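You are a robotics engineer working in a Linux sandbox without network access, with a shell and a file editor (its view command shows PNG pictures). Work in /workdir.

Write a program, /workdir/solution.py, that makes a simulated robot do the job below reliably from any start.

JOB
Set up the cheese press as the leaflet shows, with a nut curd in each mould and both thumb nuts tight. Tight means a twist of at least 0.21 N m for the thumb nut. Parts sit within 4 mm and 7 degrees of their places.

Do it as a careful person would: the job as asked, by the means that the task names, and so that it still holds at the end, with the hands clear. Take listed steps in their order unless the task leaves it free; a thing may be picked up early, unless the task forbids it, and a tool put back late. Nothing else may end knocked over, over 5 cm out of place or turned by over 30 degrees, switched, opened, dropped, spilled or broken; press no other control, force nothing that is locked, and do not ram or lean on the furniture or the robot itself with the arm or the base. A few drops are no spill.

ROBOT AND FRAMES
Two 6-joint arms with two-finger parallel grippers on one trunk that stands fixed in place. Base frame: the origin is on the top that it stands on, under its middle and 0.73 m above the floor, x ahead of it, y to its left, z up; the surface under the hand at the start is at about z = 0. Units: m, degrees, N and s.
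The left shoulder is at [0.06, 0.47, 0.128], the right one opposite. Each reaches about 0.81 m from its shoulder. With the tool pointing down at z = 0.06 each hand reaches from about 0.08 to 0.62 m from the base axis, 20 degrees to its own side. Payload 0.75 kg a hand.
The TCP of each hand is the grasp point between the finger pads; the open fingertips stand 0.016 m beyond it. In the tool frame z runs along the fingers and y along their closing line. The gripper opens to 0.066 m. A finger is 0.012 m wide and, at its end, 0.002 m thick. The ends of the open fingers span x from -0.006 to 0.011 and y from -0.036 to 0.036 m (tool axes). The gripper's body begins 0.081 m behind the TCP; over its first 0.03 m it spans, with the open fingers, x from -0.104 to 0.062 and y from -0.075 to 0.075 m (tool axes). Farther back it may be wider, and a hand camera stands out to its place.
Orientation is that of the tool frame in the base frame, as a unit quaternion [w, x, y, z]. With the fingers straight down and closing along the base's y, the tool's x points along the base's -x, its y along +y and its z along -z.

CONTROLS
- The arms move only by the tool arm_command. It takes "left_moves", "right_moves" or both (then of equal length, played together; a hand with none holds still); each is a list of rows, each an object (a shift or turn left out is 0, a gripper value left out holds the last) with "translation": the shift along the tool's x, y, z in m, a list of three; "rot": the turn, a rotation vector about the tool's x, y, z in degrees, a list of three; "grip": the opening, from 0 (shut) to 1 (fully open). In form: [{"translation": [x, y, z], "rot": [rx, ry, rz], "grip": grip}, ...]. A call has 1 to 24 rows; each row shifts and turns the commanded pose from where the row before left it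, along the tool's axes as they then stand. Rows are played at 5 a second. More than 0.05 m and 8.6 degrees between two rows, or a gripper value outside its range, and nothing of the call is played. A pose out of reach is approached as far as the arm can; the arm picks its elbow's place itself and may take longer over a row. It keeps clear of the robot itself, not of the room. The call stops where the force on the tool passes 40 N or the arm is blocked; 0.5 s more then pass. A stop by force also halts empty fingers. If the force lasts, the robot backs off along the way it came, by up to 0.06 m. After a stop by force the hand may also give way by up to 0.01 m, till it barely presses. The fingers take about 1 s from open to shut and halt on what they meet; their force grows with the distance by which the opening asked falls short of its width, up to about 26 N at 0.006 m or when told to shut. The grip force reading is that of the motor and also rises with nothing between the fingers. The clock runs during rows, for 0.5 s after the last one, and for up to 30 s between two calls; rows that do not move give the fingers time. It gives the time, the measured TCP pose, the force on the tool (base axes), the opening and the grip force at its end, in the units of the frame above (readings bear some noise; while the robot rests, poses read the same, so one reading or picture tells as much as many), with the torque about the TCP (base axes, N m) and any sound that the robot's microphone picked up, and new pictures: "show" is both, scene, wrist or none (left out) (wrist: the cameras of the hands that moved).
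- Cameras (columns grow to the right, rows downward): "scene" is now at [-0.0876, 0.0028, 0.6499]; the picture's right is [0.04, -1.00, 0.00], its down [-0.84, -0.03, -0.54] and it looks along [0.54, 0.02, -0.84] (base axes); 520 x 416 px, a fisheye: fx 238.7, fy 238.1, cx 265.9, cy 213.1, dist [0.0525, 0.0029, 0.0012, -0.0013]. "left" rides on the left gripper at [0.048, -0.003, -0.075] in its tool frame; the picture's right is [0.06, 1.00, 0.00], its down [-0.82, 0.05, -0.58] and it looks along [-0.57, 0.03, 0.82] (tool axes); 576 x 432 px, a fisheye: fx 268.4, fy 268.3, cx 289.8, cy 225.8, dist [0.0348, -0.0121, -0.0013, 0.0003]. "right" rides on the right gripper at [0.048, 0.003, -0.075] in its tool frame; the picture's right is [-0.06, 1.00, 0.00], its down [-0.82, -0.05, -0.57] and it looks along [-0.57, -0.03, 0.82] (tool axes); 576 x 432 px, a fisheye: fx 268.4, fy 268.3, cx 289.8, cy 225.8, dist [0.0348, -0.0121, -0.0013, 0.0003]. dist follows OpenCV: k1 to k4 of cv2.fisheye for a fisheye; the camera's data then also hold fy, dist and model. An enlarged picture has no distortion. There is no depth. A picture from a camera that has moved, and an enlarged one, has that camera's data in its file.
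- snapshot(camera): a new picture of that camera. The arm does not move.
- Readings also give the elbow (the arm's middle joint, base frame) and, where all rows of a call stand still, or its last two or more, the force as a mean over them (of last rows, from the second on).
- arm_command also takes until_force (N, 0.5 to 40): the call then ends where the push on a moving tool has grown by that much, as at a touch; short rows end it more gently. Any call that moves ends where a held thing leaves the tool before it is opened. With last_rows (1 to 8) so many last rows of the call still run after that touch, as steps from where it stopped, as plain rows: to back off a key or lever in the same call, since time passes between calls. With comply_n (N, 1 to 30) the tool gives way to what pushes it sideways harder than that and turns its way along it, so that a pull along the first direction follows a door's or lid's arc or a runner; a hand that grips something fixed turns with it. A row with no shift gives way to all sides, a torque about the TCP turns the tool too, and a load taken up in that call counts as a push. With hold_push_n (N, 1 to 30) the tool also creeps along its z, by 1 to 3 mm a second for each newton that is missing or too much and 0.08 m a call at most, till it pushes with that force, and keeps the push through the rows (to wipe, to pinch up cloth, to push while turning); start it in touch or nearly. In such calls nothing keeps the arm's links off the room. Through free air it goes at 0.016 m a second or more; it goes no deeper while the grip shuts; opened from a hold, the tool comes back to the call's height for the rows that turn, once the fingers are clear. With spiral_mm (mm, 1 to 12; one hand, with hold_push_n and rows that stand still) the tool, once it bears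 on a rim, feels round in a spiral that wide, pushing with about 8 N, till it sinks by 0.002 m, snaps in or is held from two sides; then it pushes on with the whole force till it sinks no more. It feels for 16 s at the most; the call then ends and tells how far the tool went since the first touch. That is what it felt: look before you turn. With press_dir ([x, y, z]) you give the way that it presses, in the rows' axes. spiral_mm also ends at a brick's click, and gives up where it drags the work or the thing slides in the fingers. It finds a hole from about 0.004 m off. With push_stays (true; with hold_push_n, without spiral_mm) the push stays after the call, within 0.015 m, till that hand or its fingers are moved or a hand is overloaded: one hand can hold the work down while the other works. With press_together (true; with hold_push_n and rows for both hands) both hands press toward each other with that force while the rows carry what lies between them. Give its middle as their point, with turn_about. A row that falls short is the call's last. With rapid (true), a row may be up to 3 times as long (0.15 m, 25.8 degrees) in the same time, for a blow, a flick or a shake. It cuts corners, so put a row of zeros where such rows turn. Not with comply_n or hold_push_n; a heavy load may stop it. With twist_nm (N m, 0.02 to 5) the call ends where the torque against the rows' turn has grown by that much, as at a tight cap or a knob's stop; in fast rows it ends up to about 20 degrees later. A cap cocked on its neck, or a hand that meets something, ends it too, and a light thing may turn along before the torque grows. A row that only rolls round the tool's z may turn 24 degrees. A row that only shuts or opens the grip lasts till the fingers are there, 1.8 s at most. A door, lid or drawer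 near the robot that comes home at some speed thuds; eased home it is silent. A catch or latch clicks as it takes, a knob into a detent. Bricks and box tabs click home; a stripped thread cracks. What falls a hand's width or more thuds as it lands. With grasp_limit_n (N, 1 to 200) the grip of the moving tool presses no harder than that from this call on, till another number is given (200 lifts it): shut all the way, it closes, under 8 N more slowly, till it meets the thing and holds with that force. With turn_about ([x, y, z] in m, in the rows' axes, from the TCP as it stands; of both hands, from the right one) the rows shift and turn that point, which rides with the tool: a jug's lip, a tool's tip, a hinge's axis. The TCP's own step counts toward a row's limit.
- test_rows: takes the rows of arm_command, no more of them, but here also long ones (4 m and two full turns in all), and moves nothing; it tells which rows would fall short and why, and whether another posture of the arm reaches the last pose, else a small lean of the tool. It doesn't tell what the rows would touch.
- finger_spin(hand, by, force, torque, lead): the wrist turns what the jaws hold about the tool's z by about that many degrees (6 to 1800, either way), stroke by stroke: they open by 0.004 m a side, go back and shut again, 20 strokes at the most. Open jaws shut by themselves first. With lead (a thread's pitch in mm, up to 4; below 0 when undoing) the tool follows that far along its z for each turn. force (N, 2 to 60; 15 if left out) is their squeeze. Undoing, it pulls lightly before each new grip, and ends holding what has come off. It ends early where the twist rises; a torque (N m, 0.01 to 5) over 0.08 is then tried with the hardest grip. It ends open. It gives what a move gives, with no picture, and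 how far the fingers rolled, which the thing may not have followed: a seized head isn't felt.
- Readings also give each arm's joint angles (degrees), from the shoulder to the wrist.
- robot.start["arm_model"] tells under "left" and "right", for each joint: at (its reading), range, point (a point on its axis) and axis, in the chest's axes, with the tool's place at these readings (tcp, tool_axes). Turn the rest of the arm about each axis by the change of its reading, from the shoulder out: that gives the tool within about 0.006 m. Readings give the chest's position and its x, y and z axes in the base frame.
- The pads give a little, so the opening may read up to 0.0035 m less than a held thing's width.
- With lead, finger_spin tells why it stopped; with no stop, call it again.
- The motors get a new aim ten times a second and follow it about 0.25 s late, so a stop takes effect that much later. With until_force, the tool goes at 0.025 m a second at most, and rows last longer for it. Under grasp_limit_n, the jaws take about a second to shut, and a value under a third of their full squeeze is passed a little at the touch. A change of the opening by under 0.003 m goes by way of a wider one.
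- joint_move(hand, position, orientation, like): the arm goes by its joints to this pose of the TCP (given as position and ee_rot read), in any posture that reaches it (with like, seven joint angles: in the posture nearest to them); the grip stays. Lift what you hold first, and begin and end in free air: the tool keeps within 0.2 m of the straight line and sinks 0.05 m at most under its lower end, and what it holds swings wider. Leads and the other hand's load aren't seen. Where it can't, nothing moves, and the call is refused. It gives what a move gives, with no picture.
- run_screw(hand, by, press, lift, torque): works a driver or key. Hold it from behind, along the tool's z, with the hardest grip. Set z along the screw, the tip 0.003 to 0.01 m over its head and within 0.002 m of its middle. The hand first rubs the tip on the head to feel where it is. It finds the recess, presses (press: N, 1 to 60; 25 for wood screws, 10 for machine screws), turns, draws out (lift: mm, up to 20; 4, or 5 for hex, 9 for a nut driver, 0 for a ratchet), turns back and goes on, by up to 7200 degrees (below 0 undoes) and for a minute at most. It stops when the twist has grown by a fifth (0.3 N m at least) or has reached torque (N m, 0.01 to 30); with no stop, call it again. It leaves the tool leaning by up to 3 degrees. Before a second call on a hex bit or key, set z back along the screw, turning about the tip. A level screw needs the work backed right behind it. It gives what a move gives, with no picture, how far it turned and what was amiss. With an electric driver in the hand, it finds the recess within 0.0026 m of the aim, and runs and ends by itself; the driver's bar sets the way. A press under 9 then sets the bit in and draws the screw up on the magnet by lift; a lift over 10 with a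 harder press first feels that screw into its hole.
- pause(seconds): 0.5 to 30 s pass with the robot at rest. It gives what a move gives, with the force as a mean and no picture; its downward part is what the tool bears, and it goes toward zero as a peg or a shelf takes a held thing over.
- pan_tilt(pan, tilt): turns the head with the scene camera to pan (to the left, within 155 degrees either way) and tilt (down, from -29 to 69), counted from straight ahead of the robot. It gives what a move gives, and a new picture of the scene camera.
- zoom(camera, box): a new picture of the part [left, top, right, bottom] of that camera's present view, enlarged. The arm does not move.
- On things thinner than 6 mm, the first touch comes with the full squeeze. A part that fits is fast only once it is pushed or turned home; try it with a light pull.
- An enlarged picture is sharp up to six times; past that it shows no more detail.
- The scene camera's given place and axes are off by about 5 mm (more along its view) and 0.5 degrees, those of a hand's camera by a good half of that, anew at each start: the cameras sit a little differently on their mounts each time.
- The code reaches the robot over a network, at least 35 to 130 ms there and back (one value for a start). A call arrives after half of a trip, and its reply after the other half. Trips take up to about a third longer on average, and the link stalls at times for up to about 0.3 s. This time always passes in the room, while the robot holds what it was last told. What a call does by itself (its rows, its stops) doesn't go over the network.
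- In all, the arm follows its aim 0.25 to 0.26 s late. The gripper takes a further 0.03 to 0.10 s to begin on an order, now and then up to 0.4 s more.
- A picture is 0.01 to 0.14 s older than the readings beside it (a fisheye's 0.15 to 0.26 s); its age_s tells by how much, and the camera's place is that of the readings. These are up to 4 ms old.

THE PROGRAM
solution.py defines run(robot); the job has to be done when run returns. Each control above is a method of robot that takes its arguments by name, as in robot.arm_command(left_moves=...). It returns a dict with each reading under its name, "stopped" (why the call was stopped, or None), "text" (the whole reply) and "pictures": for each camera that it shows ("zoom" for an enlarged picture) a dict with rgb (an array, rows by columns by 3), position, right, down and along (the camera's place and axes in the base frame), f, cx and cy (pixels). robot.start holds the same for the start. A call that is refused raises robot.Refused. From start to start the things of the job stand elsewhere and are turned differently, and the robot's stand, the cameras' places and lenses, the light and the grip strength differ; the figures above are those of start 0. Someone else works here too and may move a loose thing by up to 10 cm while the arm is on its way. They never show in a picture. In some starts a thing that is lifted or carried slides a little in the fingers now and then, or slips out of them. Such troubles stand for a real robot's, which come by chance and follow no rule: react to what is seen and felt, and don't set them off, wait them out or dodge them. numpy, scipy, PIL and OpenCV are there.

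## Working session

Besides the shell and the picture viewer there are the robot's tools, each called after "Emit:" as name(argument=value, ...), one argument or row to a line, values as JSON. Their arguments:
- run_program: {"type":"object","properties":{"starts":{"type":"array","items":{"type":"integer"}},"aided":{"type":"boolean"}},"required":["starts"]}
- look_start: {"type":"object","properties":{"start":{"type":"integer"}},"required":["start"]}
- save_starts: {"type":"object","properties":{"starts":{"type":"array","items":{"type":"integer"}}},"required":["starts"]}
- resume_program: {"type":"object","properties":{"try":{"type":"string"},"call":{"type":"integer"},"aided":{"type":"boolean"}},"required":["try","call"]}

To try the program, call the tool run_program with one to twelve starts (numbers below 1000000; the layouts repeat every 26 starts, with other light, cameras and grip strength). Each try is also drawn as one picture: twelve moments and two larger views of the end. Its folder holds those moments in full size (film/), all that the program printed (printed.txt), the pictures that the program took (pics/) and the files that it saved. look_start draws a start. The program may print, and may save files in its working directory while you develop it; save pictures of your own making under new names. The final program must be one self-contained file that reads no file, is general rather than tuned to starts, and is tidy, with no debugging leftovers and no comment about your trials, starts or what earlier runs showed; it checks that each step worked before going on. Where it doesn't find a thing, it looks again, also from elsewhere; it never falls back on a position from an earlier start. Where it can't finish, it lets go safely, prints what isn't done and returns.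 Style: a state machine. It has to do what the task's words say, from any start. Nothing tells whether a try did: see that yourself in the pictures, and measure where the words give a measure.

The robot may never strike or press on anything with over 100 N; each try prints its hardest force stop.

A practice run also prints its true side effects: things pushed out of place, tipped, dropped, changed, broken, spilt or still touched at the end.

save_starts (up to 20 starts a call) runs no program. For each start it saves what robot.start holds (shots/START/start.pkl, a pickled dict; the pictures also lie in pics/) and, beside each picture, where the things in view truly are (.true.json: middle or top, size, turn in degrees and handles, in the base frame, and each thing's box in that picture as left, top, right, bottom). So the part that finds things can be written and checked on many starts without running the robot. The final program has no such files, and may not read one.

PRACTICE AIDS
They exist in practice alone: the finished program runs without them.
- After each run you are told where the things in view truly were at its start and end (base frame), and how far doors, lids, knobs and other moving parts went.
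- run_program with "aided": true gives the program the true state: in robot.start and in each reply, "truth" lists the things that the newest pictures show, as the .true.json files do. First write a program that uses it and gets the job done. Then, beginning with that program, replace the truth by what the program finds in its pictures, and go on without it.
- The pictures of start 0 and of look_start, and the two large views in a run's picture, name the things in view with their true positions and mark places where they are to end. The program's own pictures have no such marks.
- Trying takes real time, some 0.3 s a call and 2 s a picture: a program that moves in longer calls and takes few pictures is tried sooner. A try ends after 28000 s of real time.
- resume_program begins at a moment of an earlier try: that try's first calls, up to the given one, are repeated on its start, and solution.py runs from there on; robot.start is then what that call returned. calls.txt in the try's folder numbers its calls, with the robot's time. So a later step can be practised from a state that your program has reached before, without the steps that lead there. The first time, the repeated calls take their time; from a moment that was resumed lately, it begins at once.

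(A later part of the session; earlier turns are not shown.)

```bash
cd /workdir && cat src/5_arm.py src/6_plan.py
```

```text
# ---------------------------------------------------------------- the arms

UPPER_ARM, FOREARM, HAND, CRANK = 0.3059, 0.3, 0.1997, 11.24
WIDEST = 66 * MM
DOWN = np.diag([-1.0, 1.0, -1.0])
JOINT_LIMITS = np.array([(-150, -65, 21, -85, 20, -165), (150, 67, 157, 85, 121, 165)])


class Arm:
    """One arm: its kinematics, the errors of its readings, its moves and its camera.

    `read` is the tool's pose as the motors tell it, `tool` where it truly is on the map, `aim` the
    commanded joint angles, and `held` the part between the fingers, with its pose in the tool frame.
    """

    def __init__(self, robot, side):
        self.robot, self.side = robot, side
        self.shoulder = np.add(robot.start["arm_model"][side]["point"][1], robot.start["chest position"])
        self.errors, self.variance = np.zeros(24), np.eye(24)
        self.held = self.mount = self.green = None
        self.mishaps = []  # the poses aimed at when something went wrong
        self.take_in(robot.start)
        self.aim = self.goal = self.seen_at = self.joints

    def take_in(self, reply):
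        w, x, y, z = reply[self.side + "_ee_rot"]
        self.read = frame(Rotation.from_quat([x, y, z, w]).as_matrix(), reply[self.side + "_position"])
        self.joints = self.joints_of(self.read)
        self.opening, self.push = reply[self.side + "_width"], reply[self.side + "_wrist_force"][2]
        self.reply = reply

    # Kinematics

    def joints_of(self, pose):
        wrist = moved(pose, -HAND * Z) - self.shoulder
        bend = np.arccos(np.clip((wrist @ wrist - UPPER_ARM ** 2 - FOREARM ** 2) / (2 * UPPER_ARM * FOREARM), -1, 1))
        lift = np.arctan2(norm(wrist[:2]), wrist[2])
        lift -= np.arctan2(FOREARM * np.sin(bend), UPPER_ARM + FOREARM * np.cos(bend))
        waist, lift, bend = heading(wrist), np.degrees(lift), np.degrees(bend)
        rest = (turn(Z * waist) @ turn(Y * (lift + bend))).T @ pose[:3, :3]
        return np.array([waist, lift - CRANK, bend + CRANK, heading(rest[:, 2]), angle_between(Z, rest[:, 2]),
                         heading(rest[2] * [-1, 1, 1])])

    def links(self, joints):
        """The tool's pose, and each joint's axis and a point on it."""
        waist = turn(Z * joints[0])
        forearm = waist @ turn(Y * (joints[1] + joints[2]))
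        hand = forearm @ turn(Z * joints[3]) @ turn(Y * joints[4])
        elbow = self.shoulder + UPPER_ARM * waist @ turn(Y * (joints[1] + CRANK)) @ Z
        wrist = elbow + FOREARM * forearm @ Z
        return (frame(hand @ turn(Z * joints[5]), wrist + HAND * hand @ Z),
                np.array([Z, waist @ Y, waist @ Y, forearm @ Z, hand @ Y, hand @ Z]),
                np.array([self.shoulder, self.shoulder, elbow, wrist, wrist, wrist]))

    def pose_of(self, joints):
        return self.links(joints)[0]

    def spare(self, pose):
        """How far the joints stay from their limits at a true pose; below zero it is out of reach."""
        joints = self.joints_of(self.read_for(pose))
        return min((joints - JOINT_LIMITS[0]).min(), (JOINT_LIMITS[1] - joints).min())

    def unease(self, pose):
        """The cost of a pose with a stretched elbow, which steers badly, a twisted wrist, or a mishap to its name."""
        joints = self.joints_of(self.read_for(pose))
        changes = [inverse(pose) @ mishap for mishap in self.mishaps]
        mishaps = sum(norm(change[:3, 3]) < 25 * MM and norm(turn_vector(change)) < 28 for change in changes)
        return (max(0, 50 - joints[2]) / 5) ** 2 + (joints[5] / 150) ** 2 + 4 * mishaps

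    # The errors of the readings: an offset of each joint, of the tool and of the map, and a rest
    # that holds near the posture of the last picture. A Kalman filter learns them.

    def nearness(self, joints):
        return np.exp(-(norm((joints - self.seen_at) * [1, 1, 1, 1, 1, 0.4]) / 40) ** 2)

    def effects(self, read):
        joints = self.joints_of(read)
        _, axes, points = self.links(joints)
        by_joints = np.hstack([np.radians(np.cross(axes, read[:3, 3] - points)), axes]).T
        return np.hstack([by_joints * [0.8, 0.6, 0.8, 2.5, 2, 2.5], leeway(0.7, 0.3, read), leeway([6, 6, 2], 0.35),
                          leeway(0.8, 0.25) * self.nearness(joints)])

    def true_of(self, read):
        error = self.effects(read) @ self.errors
        return frame(turn(error[3:]) @ read[:3, :3], read[:3, 3] + error[:3])

    def read_for(self, pose):
        read = pose
        for _ in range(3):
            error = self.effects(read) @ self.errors
            read = frame(turn(-error[3:]) @ pose[:3, :3], pose[:3, 3] - error[:3])
        return read

    @property
    def tool(self):
        return self.true_of(self.read)

    @property
    def load(self):
        """The held part where it is on the map, in a list that is empty if there is none."""
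        return [self.held.at(self.tool @ self.held.pose)] if self.held else []

    # The camera

    def picture(self):
        view = View(self.robot.snapshot(camera=self.side)["pictures"][self.side], self.side, self.green)
        if self.mount is None:
            fingers = Thing("fingers", self.read, [finger_edges(self.opening)])
            fit = Fit([view], [fingers], leeway(3, 0.1), view.eye)
            if fit.support < 0.6:
                raise Setback(f"the {self.side} camera does not show its fingers clearly")
            self.mount, self.green = inverse(fit.motion @ self.read) @ view.pose, Chart(view).views[0].green
        view.pose = self.tool @ self.mount
        mask_fingers(view, self.tool, self.opening)
        return view

    def look(self, things):
        """Takes a picture and learns from the known things in it where the hand truly is."""
        view = self.picture()
        fading = np.r_[np.ones(18), np.full(6, 0.9 * self.nearness(self.joints))]
        self.errors, self.seen_at = self.errors * fading, self.joints
        self.variance = self.variance * np.outer(fading, fading) + np.diag(1 - fading ** 2)
        effects = self.effects(self.read)
        expected = effects @ self.variance @ effects.T
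        view.pose, place = self.tool @ self.mount, self.tool[:3, 3]
        fit = Fit([view], things, 1.5 * np.linalg.cholesky(expected), place, self.load, starts=60, spacing=7)
        if fit.support > 0.35:
            change = np.r_[moved(fit.motion, place) - place, turn_vector(fit.motion)]
            gain = self.variance @ effects.T @ np.linalg.inv(expected + 9 * fit.variance)
            self.errors = self.errors - gain @ change
            self.variance = self.variance - gain @ effects @ self.variance
            view.pose = self.tool @ self.mount
        return view

    # Moves. `goal` holds the joint angles last asked for. Coming down, the arm rests near its aim;
    # on the way up, friction holds the shoulder and the elbow back, so their aim has to lead.

    def lead(self, joints):
        return np.array([0, -0.6 - 3.2 * norm((self.pose_of(joints)[:3, 3] - self.shoulder)[:2]), -0.6, 0, 0, 0])

    def command(self, rows, **options):
        self.take_in(self.robot.arm_command(**{self.side + "_moves": rows}, **options))
        short = "out of reach" in self.reply["text"] and any("rot" in row for row in rows)
        stop = self.reply["stopped"] or "falls short of its aim" * short
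        if stop:
            self.aim = self.goal = self.joints
        if stop and "torque grew" not in stop:
            raise Setback(f"the {self.side} arm {stop}")

    def play(self, aims):
        rows = []
        for aim in aims:
            change = inverse(self.pose_of(self.aim)) @ self.pose_of(aim)
            count = 1 + int(max(norm(change[:3, 3]) / 0.048, norm(turn_vector(change)) / 8.4))
            shift, spin = change[:3, 3] / count, turn_vector(change) / count
            rows += [{"translation": (turn(-spin * i) @ shift).tolist(), "rot": spin.tolist()} for i in range(count)]
            self.aim = aim
        rows.append({})
        for first in range(0, len(rows), 24):
            self.command(rows[first:first + 24])

    def line(self, poses, pace):
        path = []
        for end in map(self.read_for, poses):
            start = self.pose_of(self.goal)
            shift, spin = end[:3, 3] - start[:3, 3], turn_vector(end @ inverse(start))
            count = 1 + int(max(norm(shift), norm(spin) * 3.2 * MM) / pace)
            path += [self.joints_of(frame(turn(spin * share) @ start[:3, :3], start[:3, 3] + shift * share))
                     for share in np.arange(1, count + 1) / count]
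            self.goal = path[-1]
        return path

    def go(self, up=(), down=(), pace=25 * MM):
        """Moves in straight lines, first up and across through some true poses, then down through others."""
        rising, sinking = self.line(up, pace), np.reshape(self.line(down, pace / 2), (-1, 6))
        sinking[::-1, 1] = np.minimum.accumulate(sinking[::-1, 1])  # a shoulder that overshoots would not come back
        rising += list(sinking[:1]) if rising else []
        self.play([*(joints + self.lead(joints) for joints in rising), *sinking])

    def accept(self, share=1.0):
        """After a descent in free air: lets the next move make up for a share of what this one missed."""
        self.aim = self.goal = self.goal + share * (self.joints - self.goal)

    def creep(self, pose):
        self.go(down=[pose], pace=8 * MM)
        self.accept(0.55)

    def stir(self, radius):
        """Leads the fingertips once round a small circle by the wrist alone, whose joints hardly stick."""
        pose, wrist = self.pose_of(self.aim), self.links(self.aim)[2][-1]
        tilts = np.degrees(radius / HAND) * (ring(10) + 0.7 * np.outer(np.tile(ring(5)[:, 1], 2), Z))
        self.play([self.joints_of(about(turn(tilt), wrist) @ pose) for tilt in (*tilts, tilts[0], 0 * Z)])

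    def poise(self, sink=0.0):
        """Aims so that the hand neither sinks nor rises by itself while its wrist rolls."""
        self.goal = self.joints_of(shifted(self.pose_of(self.goal), -sink * Z))
        self.play([self.goal + self.lead(self.goal) / 2])

    def grip(self, opening, **options):
        self.command([{"grip": float(np.clip(opening / WIDEST, 0, 1))}, {}], **options)

    def roll(self, angle, opening=None, **options):
        """Rolls the wrist, after setting the fingers if an opening is given. Returns the twist then felt."""
        count = 1 + int(abs(angle) / 23.9)
        rows = [] if opening is None else [{"grip": opening / WIDEST}]
        self.aim, self.goal = (joints + angle * np.eye(6)[5] for joints in (self.aim, self.goal))
        self.command(rows + [{"rot": [0, 0, float(angle / count)]}] * count + [{}], **options)
        return self.reply[self.side + "_torque"][2]


# ---------------------------------------------------------------- planning

PAD = np.array([3, 0, 13]) * MM  # where the fingertips bear, in the tool frame
TIP_CORNERS = np.array([(-3, 0, 16), (10, 0, 16)]) * MM
HOVER = 45 * MM
STAGING_COST, LAST_RESORT = 5, 200
Stance = namedtuple("Stance", "cost tool")
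Plan = namedtuple("Plan", "cost arm part hold step spot")
Perch = namedtuple("Perch", "stroke arm tool step")
NO_STANCE, NO_PLAN = Stance(np.inf, None), Plan(np.inf, *[None] * 5)


def cheapest(options, default):
    return min([default, *options], key=lambda option: option.cost)


def gape(kind):
    """The opening with which the fingers come to a part or leave it."""
    return min(WIDEST, (PARTS[kind].width + (9 if kind == "bar" else 16)) * MM)


def holds(kind):
    """The ways to hold a part, as their cost and its pose in the tool frame, the best first."""
    pitches = (0, 15, 30) if kind == "bar" else (0, 15, 30, 45, 58, 90) + (135,) * (kind == "nut")
    offsets = (0, 25, 50, 75) if kind == "bar" else (0,)
    ways = []
    for pitch, offset in {(a * p, b * o) for p in pitches for o in offsets for a in (-1, 1) for b in (-1, 1)}:
        tool = frame(DOWN @ turn(Y * pitch), np.array([offset, 0, PARTS[kind].grip]) * MM) @ frame(place=-PAD)
        tool = shifted(tool, Z * max(0, 2.2 * MM - moved(tool, TIP_CORNERS)[:, 2].min()))
        ways.append((abs(pitch) / 8 + (pitch / 12) ** 2 + (offset / 25) ** 2, inverse(tool)))
    return sorted(ways, key=lambda way: way[0])


def slide_room(held):
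    """How far a held part can slide down before it leaves the fingers."""
    return max(TIP_CORNERS[0, 2] - (held.foot + held.axis * held.height)[2], 5 * MM)


def clearance(tool, boxes, points):
    points = moved(inverse(tool), points[norm(points - moved(tool, -0.08 * Z)) < 0.24])[:, None]
    return norm(np.maximum(0, np.maximum(boxes[:, 0] - points, points - boxes[:, 1]))).min(initial=1)


def upward(tool):
    """The direction nearest to straight up in which the fingers slide along a part."""
    return unit(Z - tool[2, 1] * tool[:3, 1])


def within_reach(arm, tool):
    """The pose, leaned outward or inward about its place as far as it takes to reach it."""
    across = np.cross(unit((tool[:3, 3] - arm.shoulder) * [1, 1, 0]), Z)
    for lean in sorted(range(-39, 60, 3), key=abs):
        leaned = about(turn(across * lean), tool[:3, 3]) @ tool
        if arm.spare(leaned) >= 0:
            return leaned
    raise Setback(f"the way is out of the {arm.side} arm's reach")


def stance(table, arm, part, hold, rise, without=()):
    """The best pose of the tool on a part, from which it can go up by `rise` without turning."""
    obstacles, boxes = table.obstacles(without), gripper_boxes(gape(part.kind))
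    corners = np.array([(x, y, high[2]) for low, high in boxes
                        for x in np.linspace(low[0], high[0], 6) for y in (low[1], high[1])])
    best = NO_STANCE
    for way_up, yaw in itertools.product(part.ways_up(), range(0, 360, 180 if part.kind == "bar" else 10)):
        tool = way_up.pose @ frame(turn(Z * yaw)) @ inverse(hold)
        if tool[2, 2] > -0.45 or abs(tool[2, 1]) > 0.5:
            continue
        way = [shifted(tool, upward(tool) * height) for height in np.linspace(0, rise, 4)]
        spare = min(arm.spare(way[0]), arm.spare(way[-1]))
        low = moved(tool, corners)
        floor = (low[:, 2] - table.ground(low, 2 * MM)).min() / MM
        if spare < -3 or floor < -1.5:
            continue
        near = obstacles[obstacles[:, 2] > low[:, 2].min() + MM]
        gap = min(clearance(pose, boxes, near) for pose in way) / MM
        if gap > 0.3:
            outlook = tool[:3, 0] @ (table.board.foot - tool[:3, 3])
            cost = ((max(0, 12 - gap) / 2.2) ** 2 + (max(0, 8 - spare) / 5) ** 2 + 4 * abs(tool[2, 1]) + 2 * outlook
                    + arm.unease(tool) + LAST_RESORT * (spare < 0 or floor < 0.8 or gap < 2))
            best = cheapest([Stance(cost, tool)], best)
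    return best


def seating(table, arm, step, hold):
    """The stance in which a held part is let go on the press."""
    kind, end = step
    level = PARTS[kind].seat
    if kind == "curd":
        level = PARTS[kind].entry + 6 - moved(inverse(hold), TIP_CORNERS)[:, 2].min() / MM
    part = Thing(kind, table.seat(step) @ frame(place=(level - PARTS[kind].seat) * MM * Z))
    below = [thing for (_, other), thing in table.seated.items() if end * other >= 0]
    return stance(table, arm, part, hold, (PARTS[kind].entry + 14 - level) * MM, below)


def picking(table, arm, part, hold, gone=None):
    return stance(table, arm, part, hold, HOVER, [part, gone])


def direct_plan(table, arms, parts, steps, gone=None, limit=np.inf):
    """A plan to take one of the parts straight to its seat."""
    best = NO_PLAN
    for (cost, hold), arm in itertools.product(holds(parts[0].kind), arms):
        if cost - 1 > min(best.cost, limit):
            break
        pick, part = min(((picking(table, arm, p, hold, gone).cost, p) for p in parts), key=lambda pair: pair[0])
        if cost + pick - 0.5 < best.cost:
            place, step = min((seating(table, arm, s, hold).cost, s) for s in steps)
            best = cheapest([Plan(cost + pick + place, arm, part, hold, step, None)], best)
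    return best


def free_spots(table, samples, arms, gone=None):
    """Flat, free places for a part, turned like one of the samples, that the arms can get to; the handiest first."""
    others = cKDTree(table.obstacles([gone])[:, :2])
    grid = np.mgrid[0.12:0.48:0.015, -0.33:0.331:0.015, 0:1].reshape(3, -1).T + table.board.foot * Y
    reach = np.max([norm((grid - arm.shoulder)[:, :2]) for arm in arms], axis=0)
    spots = []
    for sample in samples:
        points = grid[:, None] + np.unique((sample.skin() * [1, 1, 0]).round(4), axis=0)
        edge = table.beyond(table.board, points)
        on_board, on_table = edge.max(1) < -2 * MM, edge.min(1) > 12 * MM
        gap = others.query(points[..., :2], distance_upper_bound=0.1)[0].min(1)
        cost = 40 * np.maximum(np.abs(reach - 0.4) - 0.08, 0) + np.interp(gap, [0, 0.045, 0.1], [4, 0.4, 0]) + on_table
        cost -= np.abs(unit((grid - arms[0].shoulder) * [1, 1, 0]) @ sample.axis)
        spots += [(cost[i], sample.at(shifted(sample.pose, grid[i] + Z * BOARD_TOP * on_board[i])))
                  for i in np.flatnonzero((on_board | on_table) & (gap > 12 * MM) & (edge.max(1) < 0.1))]
    chosen = []
    for _, spot in sorted(spots, key=lambda option: option[0]):
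        if len(chosen) < 6 and all(norm(spot.middle - other.middle) > 0.025 for other in chosen):
            chosen.append(spot)
    return chosen


def staged_plan(table, arms, parts, posture):
    """A plan to set one of the parts down on a free spot, from where an arm can take it to the press."""
    best, later = NO_PLAN, table.foreseen(parts[0].kind)
    steps, _ = later.next_up()
    takers = [arm for arm in arms if any(seating(later, arm, step, holds(step[0])[0][1]).cost < 6 for step in steps)]
    for part, arm in itertools.product(parts, arms):
        picks = ((cost + picking(table, arm, part, hold).cost, hold) for cost, hold in holds(part.kind))
        picks = list(itertools.islice((pick for pick in picks if pick[0] < best.cost), 2))
        for spot in free_spots(table, posture(part.kind, 15), [arm] if arm in takers else arms, part) if picks else []:
            for cost, hold in picks:
                cost += picking(table, arm, spot, hold, part).cost
                if cost + 1 < best.cost:
                    cost += direct_plan(later, arms, [spot], steps, part, best.cost - cost).cost
                    best = cheapest([Plan(cost, arm, part, hold, None, spot)], best)
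    return best._replace(cost=best.cost + STAGING_COST)


def clearing_plan(table, arms):
    """A plan to move a part away from the press early, if the stack would later hem it in."""
    for part in [part for part in table.loose if table.beyond(table.base, part.skin()).min() < 50 * MM]:
        ways = list(itertools.product(arms, holds(part.kind)[:5]))
        now, later = (min(cost + picking(room, arm, part, hold).cost for arm, (cost, hold) in ways)
                      for room in (table, table.foreseen(part.kind)))
        if later > now + 12:
            plan = staged_plan(table, arms, [part], upright)
            if plan.cost < min(later + STAGING_COST, LAST_RESORT):
                return plan
    return NO_PLAN


def fitting_plan(table, arms):
    """The best plan for the part that comes next: straight to its seat, or by way of a free spot."""
    steps, parts = table.next_up()
    plan = direct_plan(table, arms, parts, steps)
    for posture, limit in ((upright, STAGING_COST + 1), (toppled, LAST_RESORT - 1)):
        if plan.cost > limit:
            plan = cheapest([staged_plan(table, arms, parts, posture)], plan)
    return plan


def perch_plan(table, arms, step):
    """The arm that can turn a nut in the longest strokes, and its pose at the start of a stroke."""
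    nut, boxes = table.seated[step], gripper_boxes(gape("nut"))
    obstacles = table.obstacles([thing for (_, end), thing in table.seated.items() if end * step[1] >= 0])
    best = Perch(0, None, None, step)
    for arm in arms:
        place = nut.foot + 5 * MM * nut.axis
        square = frame(swing(Z, nut.axis) @ turn(Z * heading(place - arm.shoulder)) @ DOWN, place)
        with contextlib.suppress(Setback):
            middle = within_reach(arm, square)
            lean = angle_between(middle[:3, 2], square[:3, 2])
            rolls = np.arange(-140, 141, 10)
            tools = [middle @ frame(turn(Z * roll)) for roll in rolls]
            free = [clearance(tool, boxes[-4:], obstacles) > 10 * MM and clearance(tool, boxes, obstacles) > 3 * MM
                    and lean * abs(np.sin(np.radians(roll))) < 4.5 for roll, tool in zip(rolls, tools)]
            for span, in ndimage.find_objects(ndimage.label(free)[0]):
                stroke = np.ptp(rolls[span]) - norm(place - arm.shoulder)
                best = max(best, Perch(stroke, arm, tools[span.start], step), key=lambda perch: perch.stroke)
    if not best.arm:
        raise Setback("neither hand has the reach and the room to turn the nut")
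    return best


def route(table, arm, end):
    """Poses from the tool's present one to `end`: up, across just clear of everything, and down."""
    first, last = arm.joints, arm.joints_of(arm.read_for(end))
    count = 2 + int(np.abs((last - first) / [3.5, 3.5, 5, 6, 6, 7.5]).max())
    poses = [arm.true_of(arm.pose_of(joints)) for joints in np.linspace(first, last, count)]
    boxes, obstacles = gripper_boxes(arm.opening), table.obstacles()
    if arm.held:
        boxes = np.vstack([boxes, [(arm.held.skin().min(0), arm.held.skin().max(0) + slide_room(arm.held) * Z)]])
    heights = np.array([pose[2, 3] for pose in poses])
    for index, pose in list(enumerate(poses))[1:-1]:
        while clearance(pose, boxes, obstacles) < 18 * MM and pose[2, 3] < 0.3:
            pose = shifted(pose, 10 * MM * Z)
        heights[index] = pose[2, 3]
    heights = ndimage.maximum_filter1d(heights, 3)
    heights = np.minimum(np.maximum.accumulate(heights), np.maximum.accumulate(heights[::-1])[::-1])
    poses = [poses[0], *(shifted(pose, (height - pose[2, 3]) * Z) for pose, height in zip(poses, heights)), end]
    way = []
    for start, stop in zip(poses, poses[1:]):
        count = 1 + int(abs(stop[2, 3] - start[2, 3]) / 0.024)
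        way += [within_reach(arm, shifted(stop, (start - stop)[:3, 3] * left / count)) for left in range(count)[::-1]]
    return way[:-count], way[-count:]
```

```bash
cd /workdir && cat src/7_job.py
```

```text
# ---------------------------------------------------------------- the job

PITCH = 1.25 * MM
FREE_TURN = 1950  # how far a nut turns from the start of its thread while it stays clear of its spring
TIGHT = 0.21  # N m
LOOKOUTS = np.array([(0.42, 0.36, 0.2), (0.42, 0.17, 0.2), (0.28, 0.22, 0.2), (0.2, 0.25, 0.2)])  # for the left hand
PATIENCE = 5  # setbacks at one step before the job is given up


class Job:
    """The state machine. Each state is a method that returns the next one; a Setback leads to `recover`.

    Each part:  survey > choose > (search) > prepare > reach > grasp > carry > align > lower > release > leave
    Each nut:   survey > choose > perch > run_down > tighten > leave
    """

    def __init__(self, robot):
        self.robot, self.arms = robot, [Arm(robot, side) for side in ("left", "right")]
        self.table = Table(robot, self.arms)
        self.plan, self.setbacks, self.attempts = NO_PLAN, Counter(), 0
        self.goal = self.seat = None
        self.best_support = 0.0
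        self.slack = {step: FREE_TURN for step in STEPS if step[0] == "nut"}  # of the nuts that are not yet tight

    @property
    def arm(self):
        return self.plan.arm

    @property
    def kind(self):
        return self.plan.part.kind

    @property
    def patience(self):
        return PATIENCE - max(self.setbacks.values(), default=0)

    def run(self):
        state = self.begin
        while state:
            try:
                state = state()
            except Exception as setback:  # whatever it is, the hands have to be brought to a safe end
                print(f"Setback in {state.__name__}: {setback}")
                state = self.after_setback(state)

    def after_setback(self, state):
        self.setbacks[len(self.table.open_steps) + len(self.slack)] += 1
        if state in (self.let_go, self.finish):
            return self.finish if state == self.let_go else None
        if self.patience < -2:
            return self.let_go
        return self.recover if self.table.leaflet else self.begin

    # States that look and decide

    def begin(self):
        for arm in self.arms:
            arm.go([frame(DOWN, arm.tool[:3, 3] * [1, 1, 0] + 0.27 * Z), self.rest_pose(arm)])
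        self.table.survey()
        for arm in self.arms:
            arm.look(self.table.things)
        return self.choose

    def survey(self):
        self.park()
        self.table.side_views = [arm.look(self.table.things) for arm in self.arms if self.table.astray and not arm.held]
        self.table.survey()
        return self.choose

    def choose(self):
        if self.arm and self.arm.held:
            return self.put_aside
        steps, parts = self.table.next_up()
        if self.patience <= 0 or not (steps or self.slack):
            return self.finish
        if not steps:
            return self.perch
        return self.search if len(parts) < len(steps) else self.prepare

    def search(self):
        """Looks for a missing part all over the table, from several places."""
        steps, parts = self.table.next_up()
        for chart in self.outlooks():
            self.table.look_for(steps[0][0], chart)
            steps, parts = self.table.next_up()
            if len(parts) >= len(steps):
                break
        self.park()
        if steps and not parts:
            raise Setback(f"no {steps[0][0]} is to be seen")
        return self.prepare if steps else self.choose

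    def prepare(self):
        for kind, _ in self.table.skipped():
            raise Setback(f"a {kind} is missing under other parts")
        for planner in (clearing_plan, fitting_plan):
            self.plan = planner(self.table, self.arms)
            if self.plan.arm:
                return self.reach
        for part in self.table.next_up()[1]:
            self.table.refute(part)
        raise Setback(f"there is no way to take a {self.table.open_steps[0][0]} to the press")

    # States that move a part

    def reach(self):
        part = self.plan.part
        self.goal = picking(self.table, self.arm, part, self.plan.hold).tool
        self.come_down_on(part)
        return self.grasp

    def grasp(self):
        arm, part = self.arm, self.plan.part
        arm.grip(0, grasp_limit_n=12 if self.kind == "curd" else 200)
        if not -5 < arm.opening / MM - PARTS[self.kind].width < 2:
            raise Setback(f"the fingers stand {arm.opening / MM:.0f} mm apart, which is not the {self.kind}'s width")
        held = part.at(inverse(self.goal) @ part.pose)
        arm.held = max(held.ways_up(), key=lambda way: way.axis @ self.plan.hold[:3, 2])
        arm.held.pose[:3, 3] += (inverse(arm.tool) @ self.goal)[:3, 3] * [1, 0, 1]
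        self.table.take(part, self.plan.step)
        self.best_support = 0.0
        arm.go([shifted(self.goal, upward(self.goal) * 30 * MM)], pace=12 * MM)
        self.check_grip()
        self.find_load(arm.look(self.table.things), 2)
        return self.carry

    def carry(self):
        arm, step, hold = self.arm, self.plan.step, self.arm.held.pose
        cost, tool = seating(self.table, arm, step, hold) if step else picking(self.table, arm, self.plan.spot, hold)
        if cost == np.inf:
            raise Setback(f"the {self.kind} sits badly in the fingers")
        self.goal = tool
        self.seat = self.table.seat(step) if step else frame(place=moved(self.goal, arm.held.foot))
        self.attempts = 0
        self.travel(self.at_height(self.entry + 15 * MM + slide_room(arm.held)))
        return self.align

    def align(self):
        """Creeps down to just over the entry, steering by the pictures; starts anew if it ends up off."""
        arm = self.arm
        play = PARTS[self.kind].play * MM if self.plan.step else 4 * MM
        for round_ in range(5):
            self.measure()
            for _ in range(16):
                left = self.height - self.entry
                if left < 3 * MM:
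                    break
                arm.creep(self.at_height(self.entry + np.clip(left - 3.5 * MM, 1.5 * MM, 0.8 * left)))
                self.check_grip()
            self.measure()
            if self.miss < (3 * MM if self.height < self.entry - 4 * MM else play * (1 + round_ / 3)):
                return self.lower
            self.back_off()
        raise Setback(f"the {self.kind} cannot be steered over its place")

    def lower(self):
        """Goes straight down till the part is in its seat. Where it meets something first, the wrist feels round."""
        arm, start, top = self.arm, self.arm.true_of(self.arm.pose_of(self.arm.goal)), self.height
        end = self.height_at(self.goal) if self.kind == "curd" and self.plan.step else 0.0
        depth, circles = 0.0, [4 * MM, 3 * MM, 2 * MM] if self.plan.step else []
        while self.height > end + 0.5 * MM:
            strain = max((depth - top + self.height) / (5.5 * MM), arm.push / 11)
            if strain > (0.6 if self.height < end + 2.5 * MM else 1.7):
                break
            if strain > 1 and circles:
                arm.stir(circles.pop() * (1 if self.height > self.entry - 4 * MM else 0.5))
            else:
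                depth += np.clip(min(self.height - end, self.entry - self.height) / 2, 2 * MM, 6 * MM)
                arm.go(down=[shifted(start, -depth * self.seat[:3, 2])], pace=8 * MM)
            self.check_grip()
        self.find_load(arm.look(self.table.things))
        level = self.slant < (2.5 if self.kind == "bar" else 8)
        if level and self.height < np.clip(self.entry - 5 * MM, end + 3 * MM, end + 8 * MM):
            return self.release
        self.back_off()
        self.attempts += 1
        if self.attempts > 3:
            raise Setback(f"the {self.kind} does not go down into its place")
        return self.align

    def release(self):
        arm, table, step = self.arm, self.table, self.plan.step
        if step:
            table.seated[step] = arm.held.at(self.seat)
        else:
            table.loose.append(self.plan.spot)
        arm.held = None
        self.open_up(gape(self.kind))
        return self.leave

    # States that turn a nut. A nut that is tightened alone tips the bar, so both are run down first.

    def perch(self):
        self.plan = perch_plan(self.table, self.arms, max(self.slack, key=self.slack.get))
        self.goal, nut = self.plan.tool, self.table.seated[self.plan.step]
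        self.come_down_on(nut)
        self.arm.accept()
        self.arm.poise()
        return self.run_down

    def run_down(self):
        arm, step = self.arm, self.plan.step
        while self.slack[step]:
            start, angle = arm.aim[5], min(self.plan.stroke, self.slack[step])
            self.slack[step] -= angle
            arm.roll(angle, opening=0, grasp_limit_n=200, twist_nm=0.2)
            if arm.reply["stopped"]:
                self.slack[step] = 0
            self.end_stroke(start)
        return self.leave if any(self.slack.values()) else self.tighten

    def tighten(self):
        """Turns in ever smaller steps and reads the twist at rest. As readings are noisy, it aims well over TIGHT."""
        arm = self.arm
        free = np.mean([arm.roll(3) for _ in range(6)])
        arm.roll(-18)
        for _ in range(1 + int(FREE_TURN / self.plan.stroke)):
            start, twists, peak = arm.aim[5], [0.0] * 3, 0.0
            arm.grip(0, grasp_limit_n=200)
            while arm.aim[5] - start < self.plan.stroke - 5 and peak < 1.5 * TIGHT:
                twists.append(arm.roll(np.interp(max(twists[-2:]) / TIGHT, [0.6, 1.2, 1.8], [18, 7, 2])) - free)
                peak = max(peak, np.mean(twists[-3:]))
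            self.end_stroke(start)
            if peak >= 1.3 * TIGHT:
                del self.slack[self.plan.step]
                return self.leave
        raise Setback("the nut does not get tight")

    def leave(self):
        self.withdraw(self.arm)
        return self.survey

    # States for when things go wrong, and the end

    def recover(self):
        """Backs away from a step that failed. A part that is still in the fingers stays there."""
        arm = self.arm
        if arm and not self.rests(arm):
            arm.mishaps.append(self.goal)
            self.take_stock(arm)
            if not arm.held:
                self.open_up(min(arm.opening + 12 * MM, WIDEST))
            self.withdraw(arm, 70 * MM if arm.held else 45 * MM)
            arm.go(down=[shifted(arm.true_of(arm.pose_of(arm.goal)), -3 * MM * Z)])
            arm.accept()
        return self.survey

    def put_aside(self):
        """Sets down a part that could not be fitted, so that it can be taken anew."""
        arm = self.arm
        for posture in (upright, toppled):
            for spot in free_spots(self.table, posture(self.kind, 15), [arm]):
                if picking(self.table, arm, spot, arm.held.pose).cost < np.inf:
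                    self.plan = self.plan._replace(step=None, spot=spot)
                    return self.carry
        raise Setback(f"there is no place to set the {self.kind} down")

    def let_go(self):
        """The last resort: lowers a held part where it is till it touches something, and leaves it there."""
        for arm in [arm for arm in self.arms if arm.held]:
            with contextlib.suppress(Setback, self.robot.Refused):
                start = arm.tool
                for depth in np.arange(0, start[2, 3], 5 * MM):
                    arm.go(down=[shifted(start, -depth * Z)])
                    if depth > 20 * MM and arm.tool[2, 3] > start[2, 3] - depth + 8 * MM:
                        break
            with contextlib.suppress(Setback, self.robot.Refused):
                arm.grip(arm.opening + 12 * MM)
                self.withdraw(arm)
        return self.finish

    def finish(self):
        missing = Counter(kind for kind, _ in self.table.open_steps)
        undone = [f"{count} x {kind} to be put on the press" for kind, count in missing.items()]
        undone += [f"{len(self.slack)} x nut to be tightened"] if self.slack else []
        undone += ["a nut is tight before it is down" for step, nut in self.table.seated.items() if step[0] == "nut"
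                   and step not in self.slack and moved(inverse(self.table.seat(step)), nut.foot)[2] > -4 * MM]
        print("Not done: " + "; ".join(undone) if undone else "The press is set up and both thumb nuts are tight.")

    # Their helpers

    @staticmethod
    def rest_pose(arm):
        """Beside the board, out of the scene camera's way, with the hand's camera on the press."""
        side = np.sign(arm.shoulder[1])
        return frame(turn(Z * -90 * side) @ DOWN @ turn(Y * -22), (0.31, 0.38 * side, 0.25))

    def rests(self, arm):
        return norm((arm.tool - self.rest_pose(arm))[:3, 3]) < 0.03

    def park(self):
        for arm in self.arms:
            if not self.rests(arm):
                arm.go(*route(self.table, arm, self.rest_pose(arm)))
            if not arm.held and arm.opening < WIDEST - 3 * MM:
                arm.grip(WIDEST)

    def outlooks(self):
        """Charts from the head, from each hand as it goes over the table, and of what the resting arm hid."""
        table = self.table
        yield table.whole_chart()
        for arm in self.arms:
            for place in LOOKOUTS * [1, np.sign(arm.shoulder[1]), 1]:
                lookout = frame(turn(Z * heading(place - arm.shoulder)) @ DOWN, place)
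                arm.go(*route(table, arm, within_reach(arm, lookout)))
                yield Chart(arm.look(table.things))
            yield table.whole_chart()
            self.park()

    def come_down_on(self, part):
        """Takes the open fingers to their goal round a part, looking at it before each step down."""
        arm, up = self.arm, upward(self.goal)
        arm.grip(gape(part.kind))
        clear = ((part.skin() - moved(self.goal, PAD)) @ up).max() + 9 * MM
        self.travel(shifted(self.goal, up * max(HOVER, clear + 20 * MM)))
        wanted, lag = np.inf, 0.0
        for _ in range(14):
            self.find_part(part)
            off = (arm.tool - self.goal)[:3, 3]
            height, aside = off @ up, norm(off - up * (off @ up))
            lag = max(lag + 0.55 * (height - wanted), 0)
            strain = max(lag / (3 * MM), arm.push / 10)
            if aside < 3 * MM and height < (1.2 * MM if strain < 1 else min(0.35 * part.height, 6 * MM)):
                return
            if strain > 2.2:
                break
            if height > clear + 6 * MM:
                wanted = clear + 3 * MM
            elif aside > 2.5 * MM:
                wanted = max(height - MM, 0)
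            else:
                wanted = max(0.3 * height - 1.5 * MM, 0)
            arm.creep(within_reach(arm, shifted(self.goal, up * wanted)))
        raise Setback(f"the fingers do not come down round the {part.kind}")

    def open_up(self, opening):
        """Opens the fingers. If they are caught, as within a mould's rim, they ease off and try again higher up."""
        arm = self.arm
        for _ in range(4):
            arm.grip(opening)
            if arm.opening > opening - 4 * MM:
                return
            arm.grip(arm.opening - 3 * MM)
            self.withdraw(arm, 4 * MM)

    @staticmethod
    def withdraw(arm, rise=40 * MM):
        tool = arm.tool
        arm.go([within_reach(arm, shifted(tool, upward(tool) * height)) for height in (rise / 2, rise)], pace=10 * MM)

    def end_stroke(self, start):
        """Opens the fingers and rolls back to where the stroke began, as much lower as the nut has come down."""
        arm, nut = self.arm, self.table.seated[self.plan.step]
        if arm.opening < 20 * MM:
            raise Setback("the fingers have lost the nut")
        angle = arm.aim[5] - start
        nut.pose = shifted(nut.pose, -nut.axis * PITCH * angle / 360)
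        arm.roll(-angle, opening=gape("nut") - 4 * MM)
        arm.poise(sink=PITCH * angle / 360)

    def travel(self, pose):
        up, down = route(self.table, self.arm, within_reach(self.arm, shifted(pose, 12 * MM * Z)))
        self.arm.go(up, [*down, within_reach(self.arm, pose)])
        self.arm.accept(0.7)

    def back_off(self):
        above = [within_reach(self.arm, self.at_height(self.entry + rise)) for rise in (22 * MM, 14 * MM)]
        self.arm.go(above[:1], above[1:], pace=8 * MM)
        self.arm.accept(0.5)

    @property
    def entry(self):
        return (PARTS[self.kind].entry - PARTS[self.kind].seat) * MM if self.plan.step else 0.0

    def height_at(self, tool):
        return moved(inverse(self.seat) @ tool, self.arm.held.foot)[2]

    @property
    def height(self):
        """How far the held part is above its seat."""
        return self.height_at(self.arm.tool)

    @property
    def slant(self):
        return angle_between(self.arm.load[0].axis, self.seat[:3, 2]) if self.plan.step else 0.0

    def at_height(self, height):
        """The pose of the tool that has the held part square over its seat."""
        if not self.plan.step:
            return shifted(self.goal, Z * (height - self.height_at(self.goal)))
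        yaw = heading((inverse(self.seat) @ self.goal @ self.arm.held.pose)[:3, 0])
        yaw = 180 * round(yaw / 180) if self.kind == "bar" else yaw
        return self.seat @ frame(turn(Z * yaw), Z * height) @ inverse(self.arm.held.pose)

    @property
    def miss(self):
        """How far the held part's hole or middle is from where it has to come down."""
        points = np.outer((-1, 1), X) * (ROD_X * MM if self.kind == "bar" else 0)
        wanted = self.at_height(self.height) @ self.arm.held.pose
        return norm((moved(self.arm.load[0].pose, points) - moved(wanted, points))[:, :2]).max()

    def take_stock(self, arm):
        arm.command([{}] * 4)
        if arm.held and arm.opening < 5 * MM:
            self.table.astray.add(arm.held.kind)
            arm.held = None

    def check_grip(self):
        if self.arm.opening < 5 * MM:
            raise Setback(f"the {self.kind} has left the fingers")

    def find_part(self, part):
        """Corrects the place of the part that the hand is coming to, and the hand's goal with it."""
        table, view = self.table, self.arm.look(self.table.things)
        loose, middle = part in table.loose, part.middle
        group = [part] if loose else table.press
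        spread = resting_leeway(part, 1.5, table.chart.eye) if loose else sliding(0.7, 0.3)
        fit = Fit([view], group, spread, middle, table.things, starts=10)
        if loose and part.kind in table.astray:
            wide = Fit([view], group, resting_leeway(part, 8, table.chart.eye), middle, table.things, starts=200)
            fit = wide if wide.support > fit.support + 0.1 else fit
        for thing in group:
            thing.pose = fit.motion @ thing.pose
        self.goal = fit.motion @ self.goal
        if fit.count > 20 and fit.support < max(0.8 - colour_match([view], part, table.things), 0.3):
            if loose:
                table.refute(part)
            raise Setback(f"the {part.kind} is no longer where it was")
        if norm(part.middle - middle) > 8 * MM or angle_between(Z, fit.motion[:3, 2]) > 8:
            raise Setback(f"the {part.kind} does not rest as it seemed to")

    def find_load(self, view, doubt=1):
        """Measures how the part sits in the fingers; looks more widely if it seems to have slid."""
        arm, pad, press = self.arm, moved(self.arm.tool, PAD), self.table.press
        spread = doubt * leeway([0.7, 0.4, 0.4], [0.4, 1.2, 0.5], arm.tool)
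        fit, load = fitted([view], *arm.load, spread, pad, press, 16)
        if fit.support < max(0.85 * self.best_support, 0.5):
            slope = np.c_[np.cross(arm.tool[:3, 1], upward(arm.tool)), arm.tool[:3, 1], upward(arm.tool)]
            wide = fitted([view], *arm.load, leeway([1.5, 0.5, 6], [1, 8, 1], slope), pad, press, 200)
            fit, load = wide if wide[0].support > fit.support + 0.08 else (fit, load)
        if fit.support < 0.25:
            raise Setback(f"the {self.kind} is not seen in the fingers")
        self.best_support = max(self.best_support, fit.support)
        arm.held.pose = inverse(arm.tool) @ load.pose

    def measure(self):
        arm, table = self.arm, self.table
        view = arm.look(table.things)
        self.find_load(view)
        if self.plan.step and self.kind == "bar":
            self.measure_from_aside()
        elif self.plan.step:
            fit = Fit([view], table.press, leeway(0.6, 0.15), arm.load[0].foot, arm.load, starts=6)
            if fit.support < 0.45:
                raise Setback("the press is no longer where it was")
            fit.move_cameras([view])
            for guide in table.guides(self.plan.step):
                play = Fit([view], [guide], sliding(0.5, 0.01), guide.foot, table.press + arm.load, starts=6)
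                guide.pose = play.motion @ guide.pose
            self.seat = fit.motion @ table.seat(self.plan.step)

    def measure_from_aside(self):
        """The bar hides the press from its own hand, so the head and the other hand watch its ends."""
        arm, table = self.arm, self.table
        tips = moved(table.base.pose, np.array([(-ROD_X, 0, ROD_TOP - 25), (ROD_X, 0, ROD_TOP - 25)]) * MM)
        other, = (a for a in self.arms if a is not arm)
        closeups = []
        for wide in (table.overview, other.look(table.things)):
            views = [wide.zoom(self.robot, pixel) for pixel in wide.project(tips)]
            Fit(views, table.press, leeway(0.7, 0.1), tips.mean(0), arm.load, starts=10).move_cameras(views)
            closeups += views
        bar = arm.held.at(table.seat(self.plan.step) @ inverse(self.seat) @ arm.load[0].pose)
        fit = Fit(closeups, [bar], leeway(2, 0.8), bar.middle, [table.base], starts=30)
        self.seat = arm.load[0].pose @ inverse(fit.motion @ bar.pose) @ table.seat(self.plan.step)


def run(robot):
    Job(robot).run()
```

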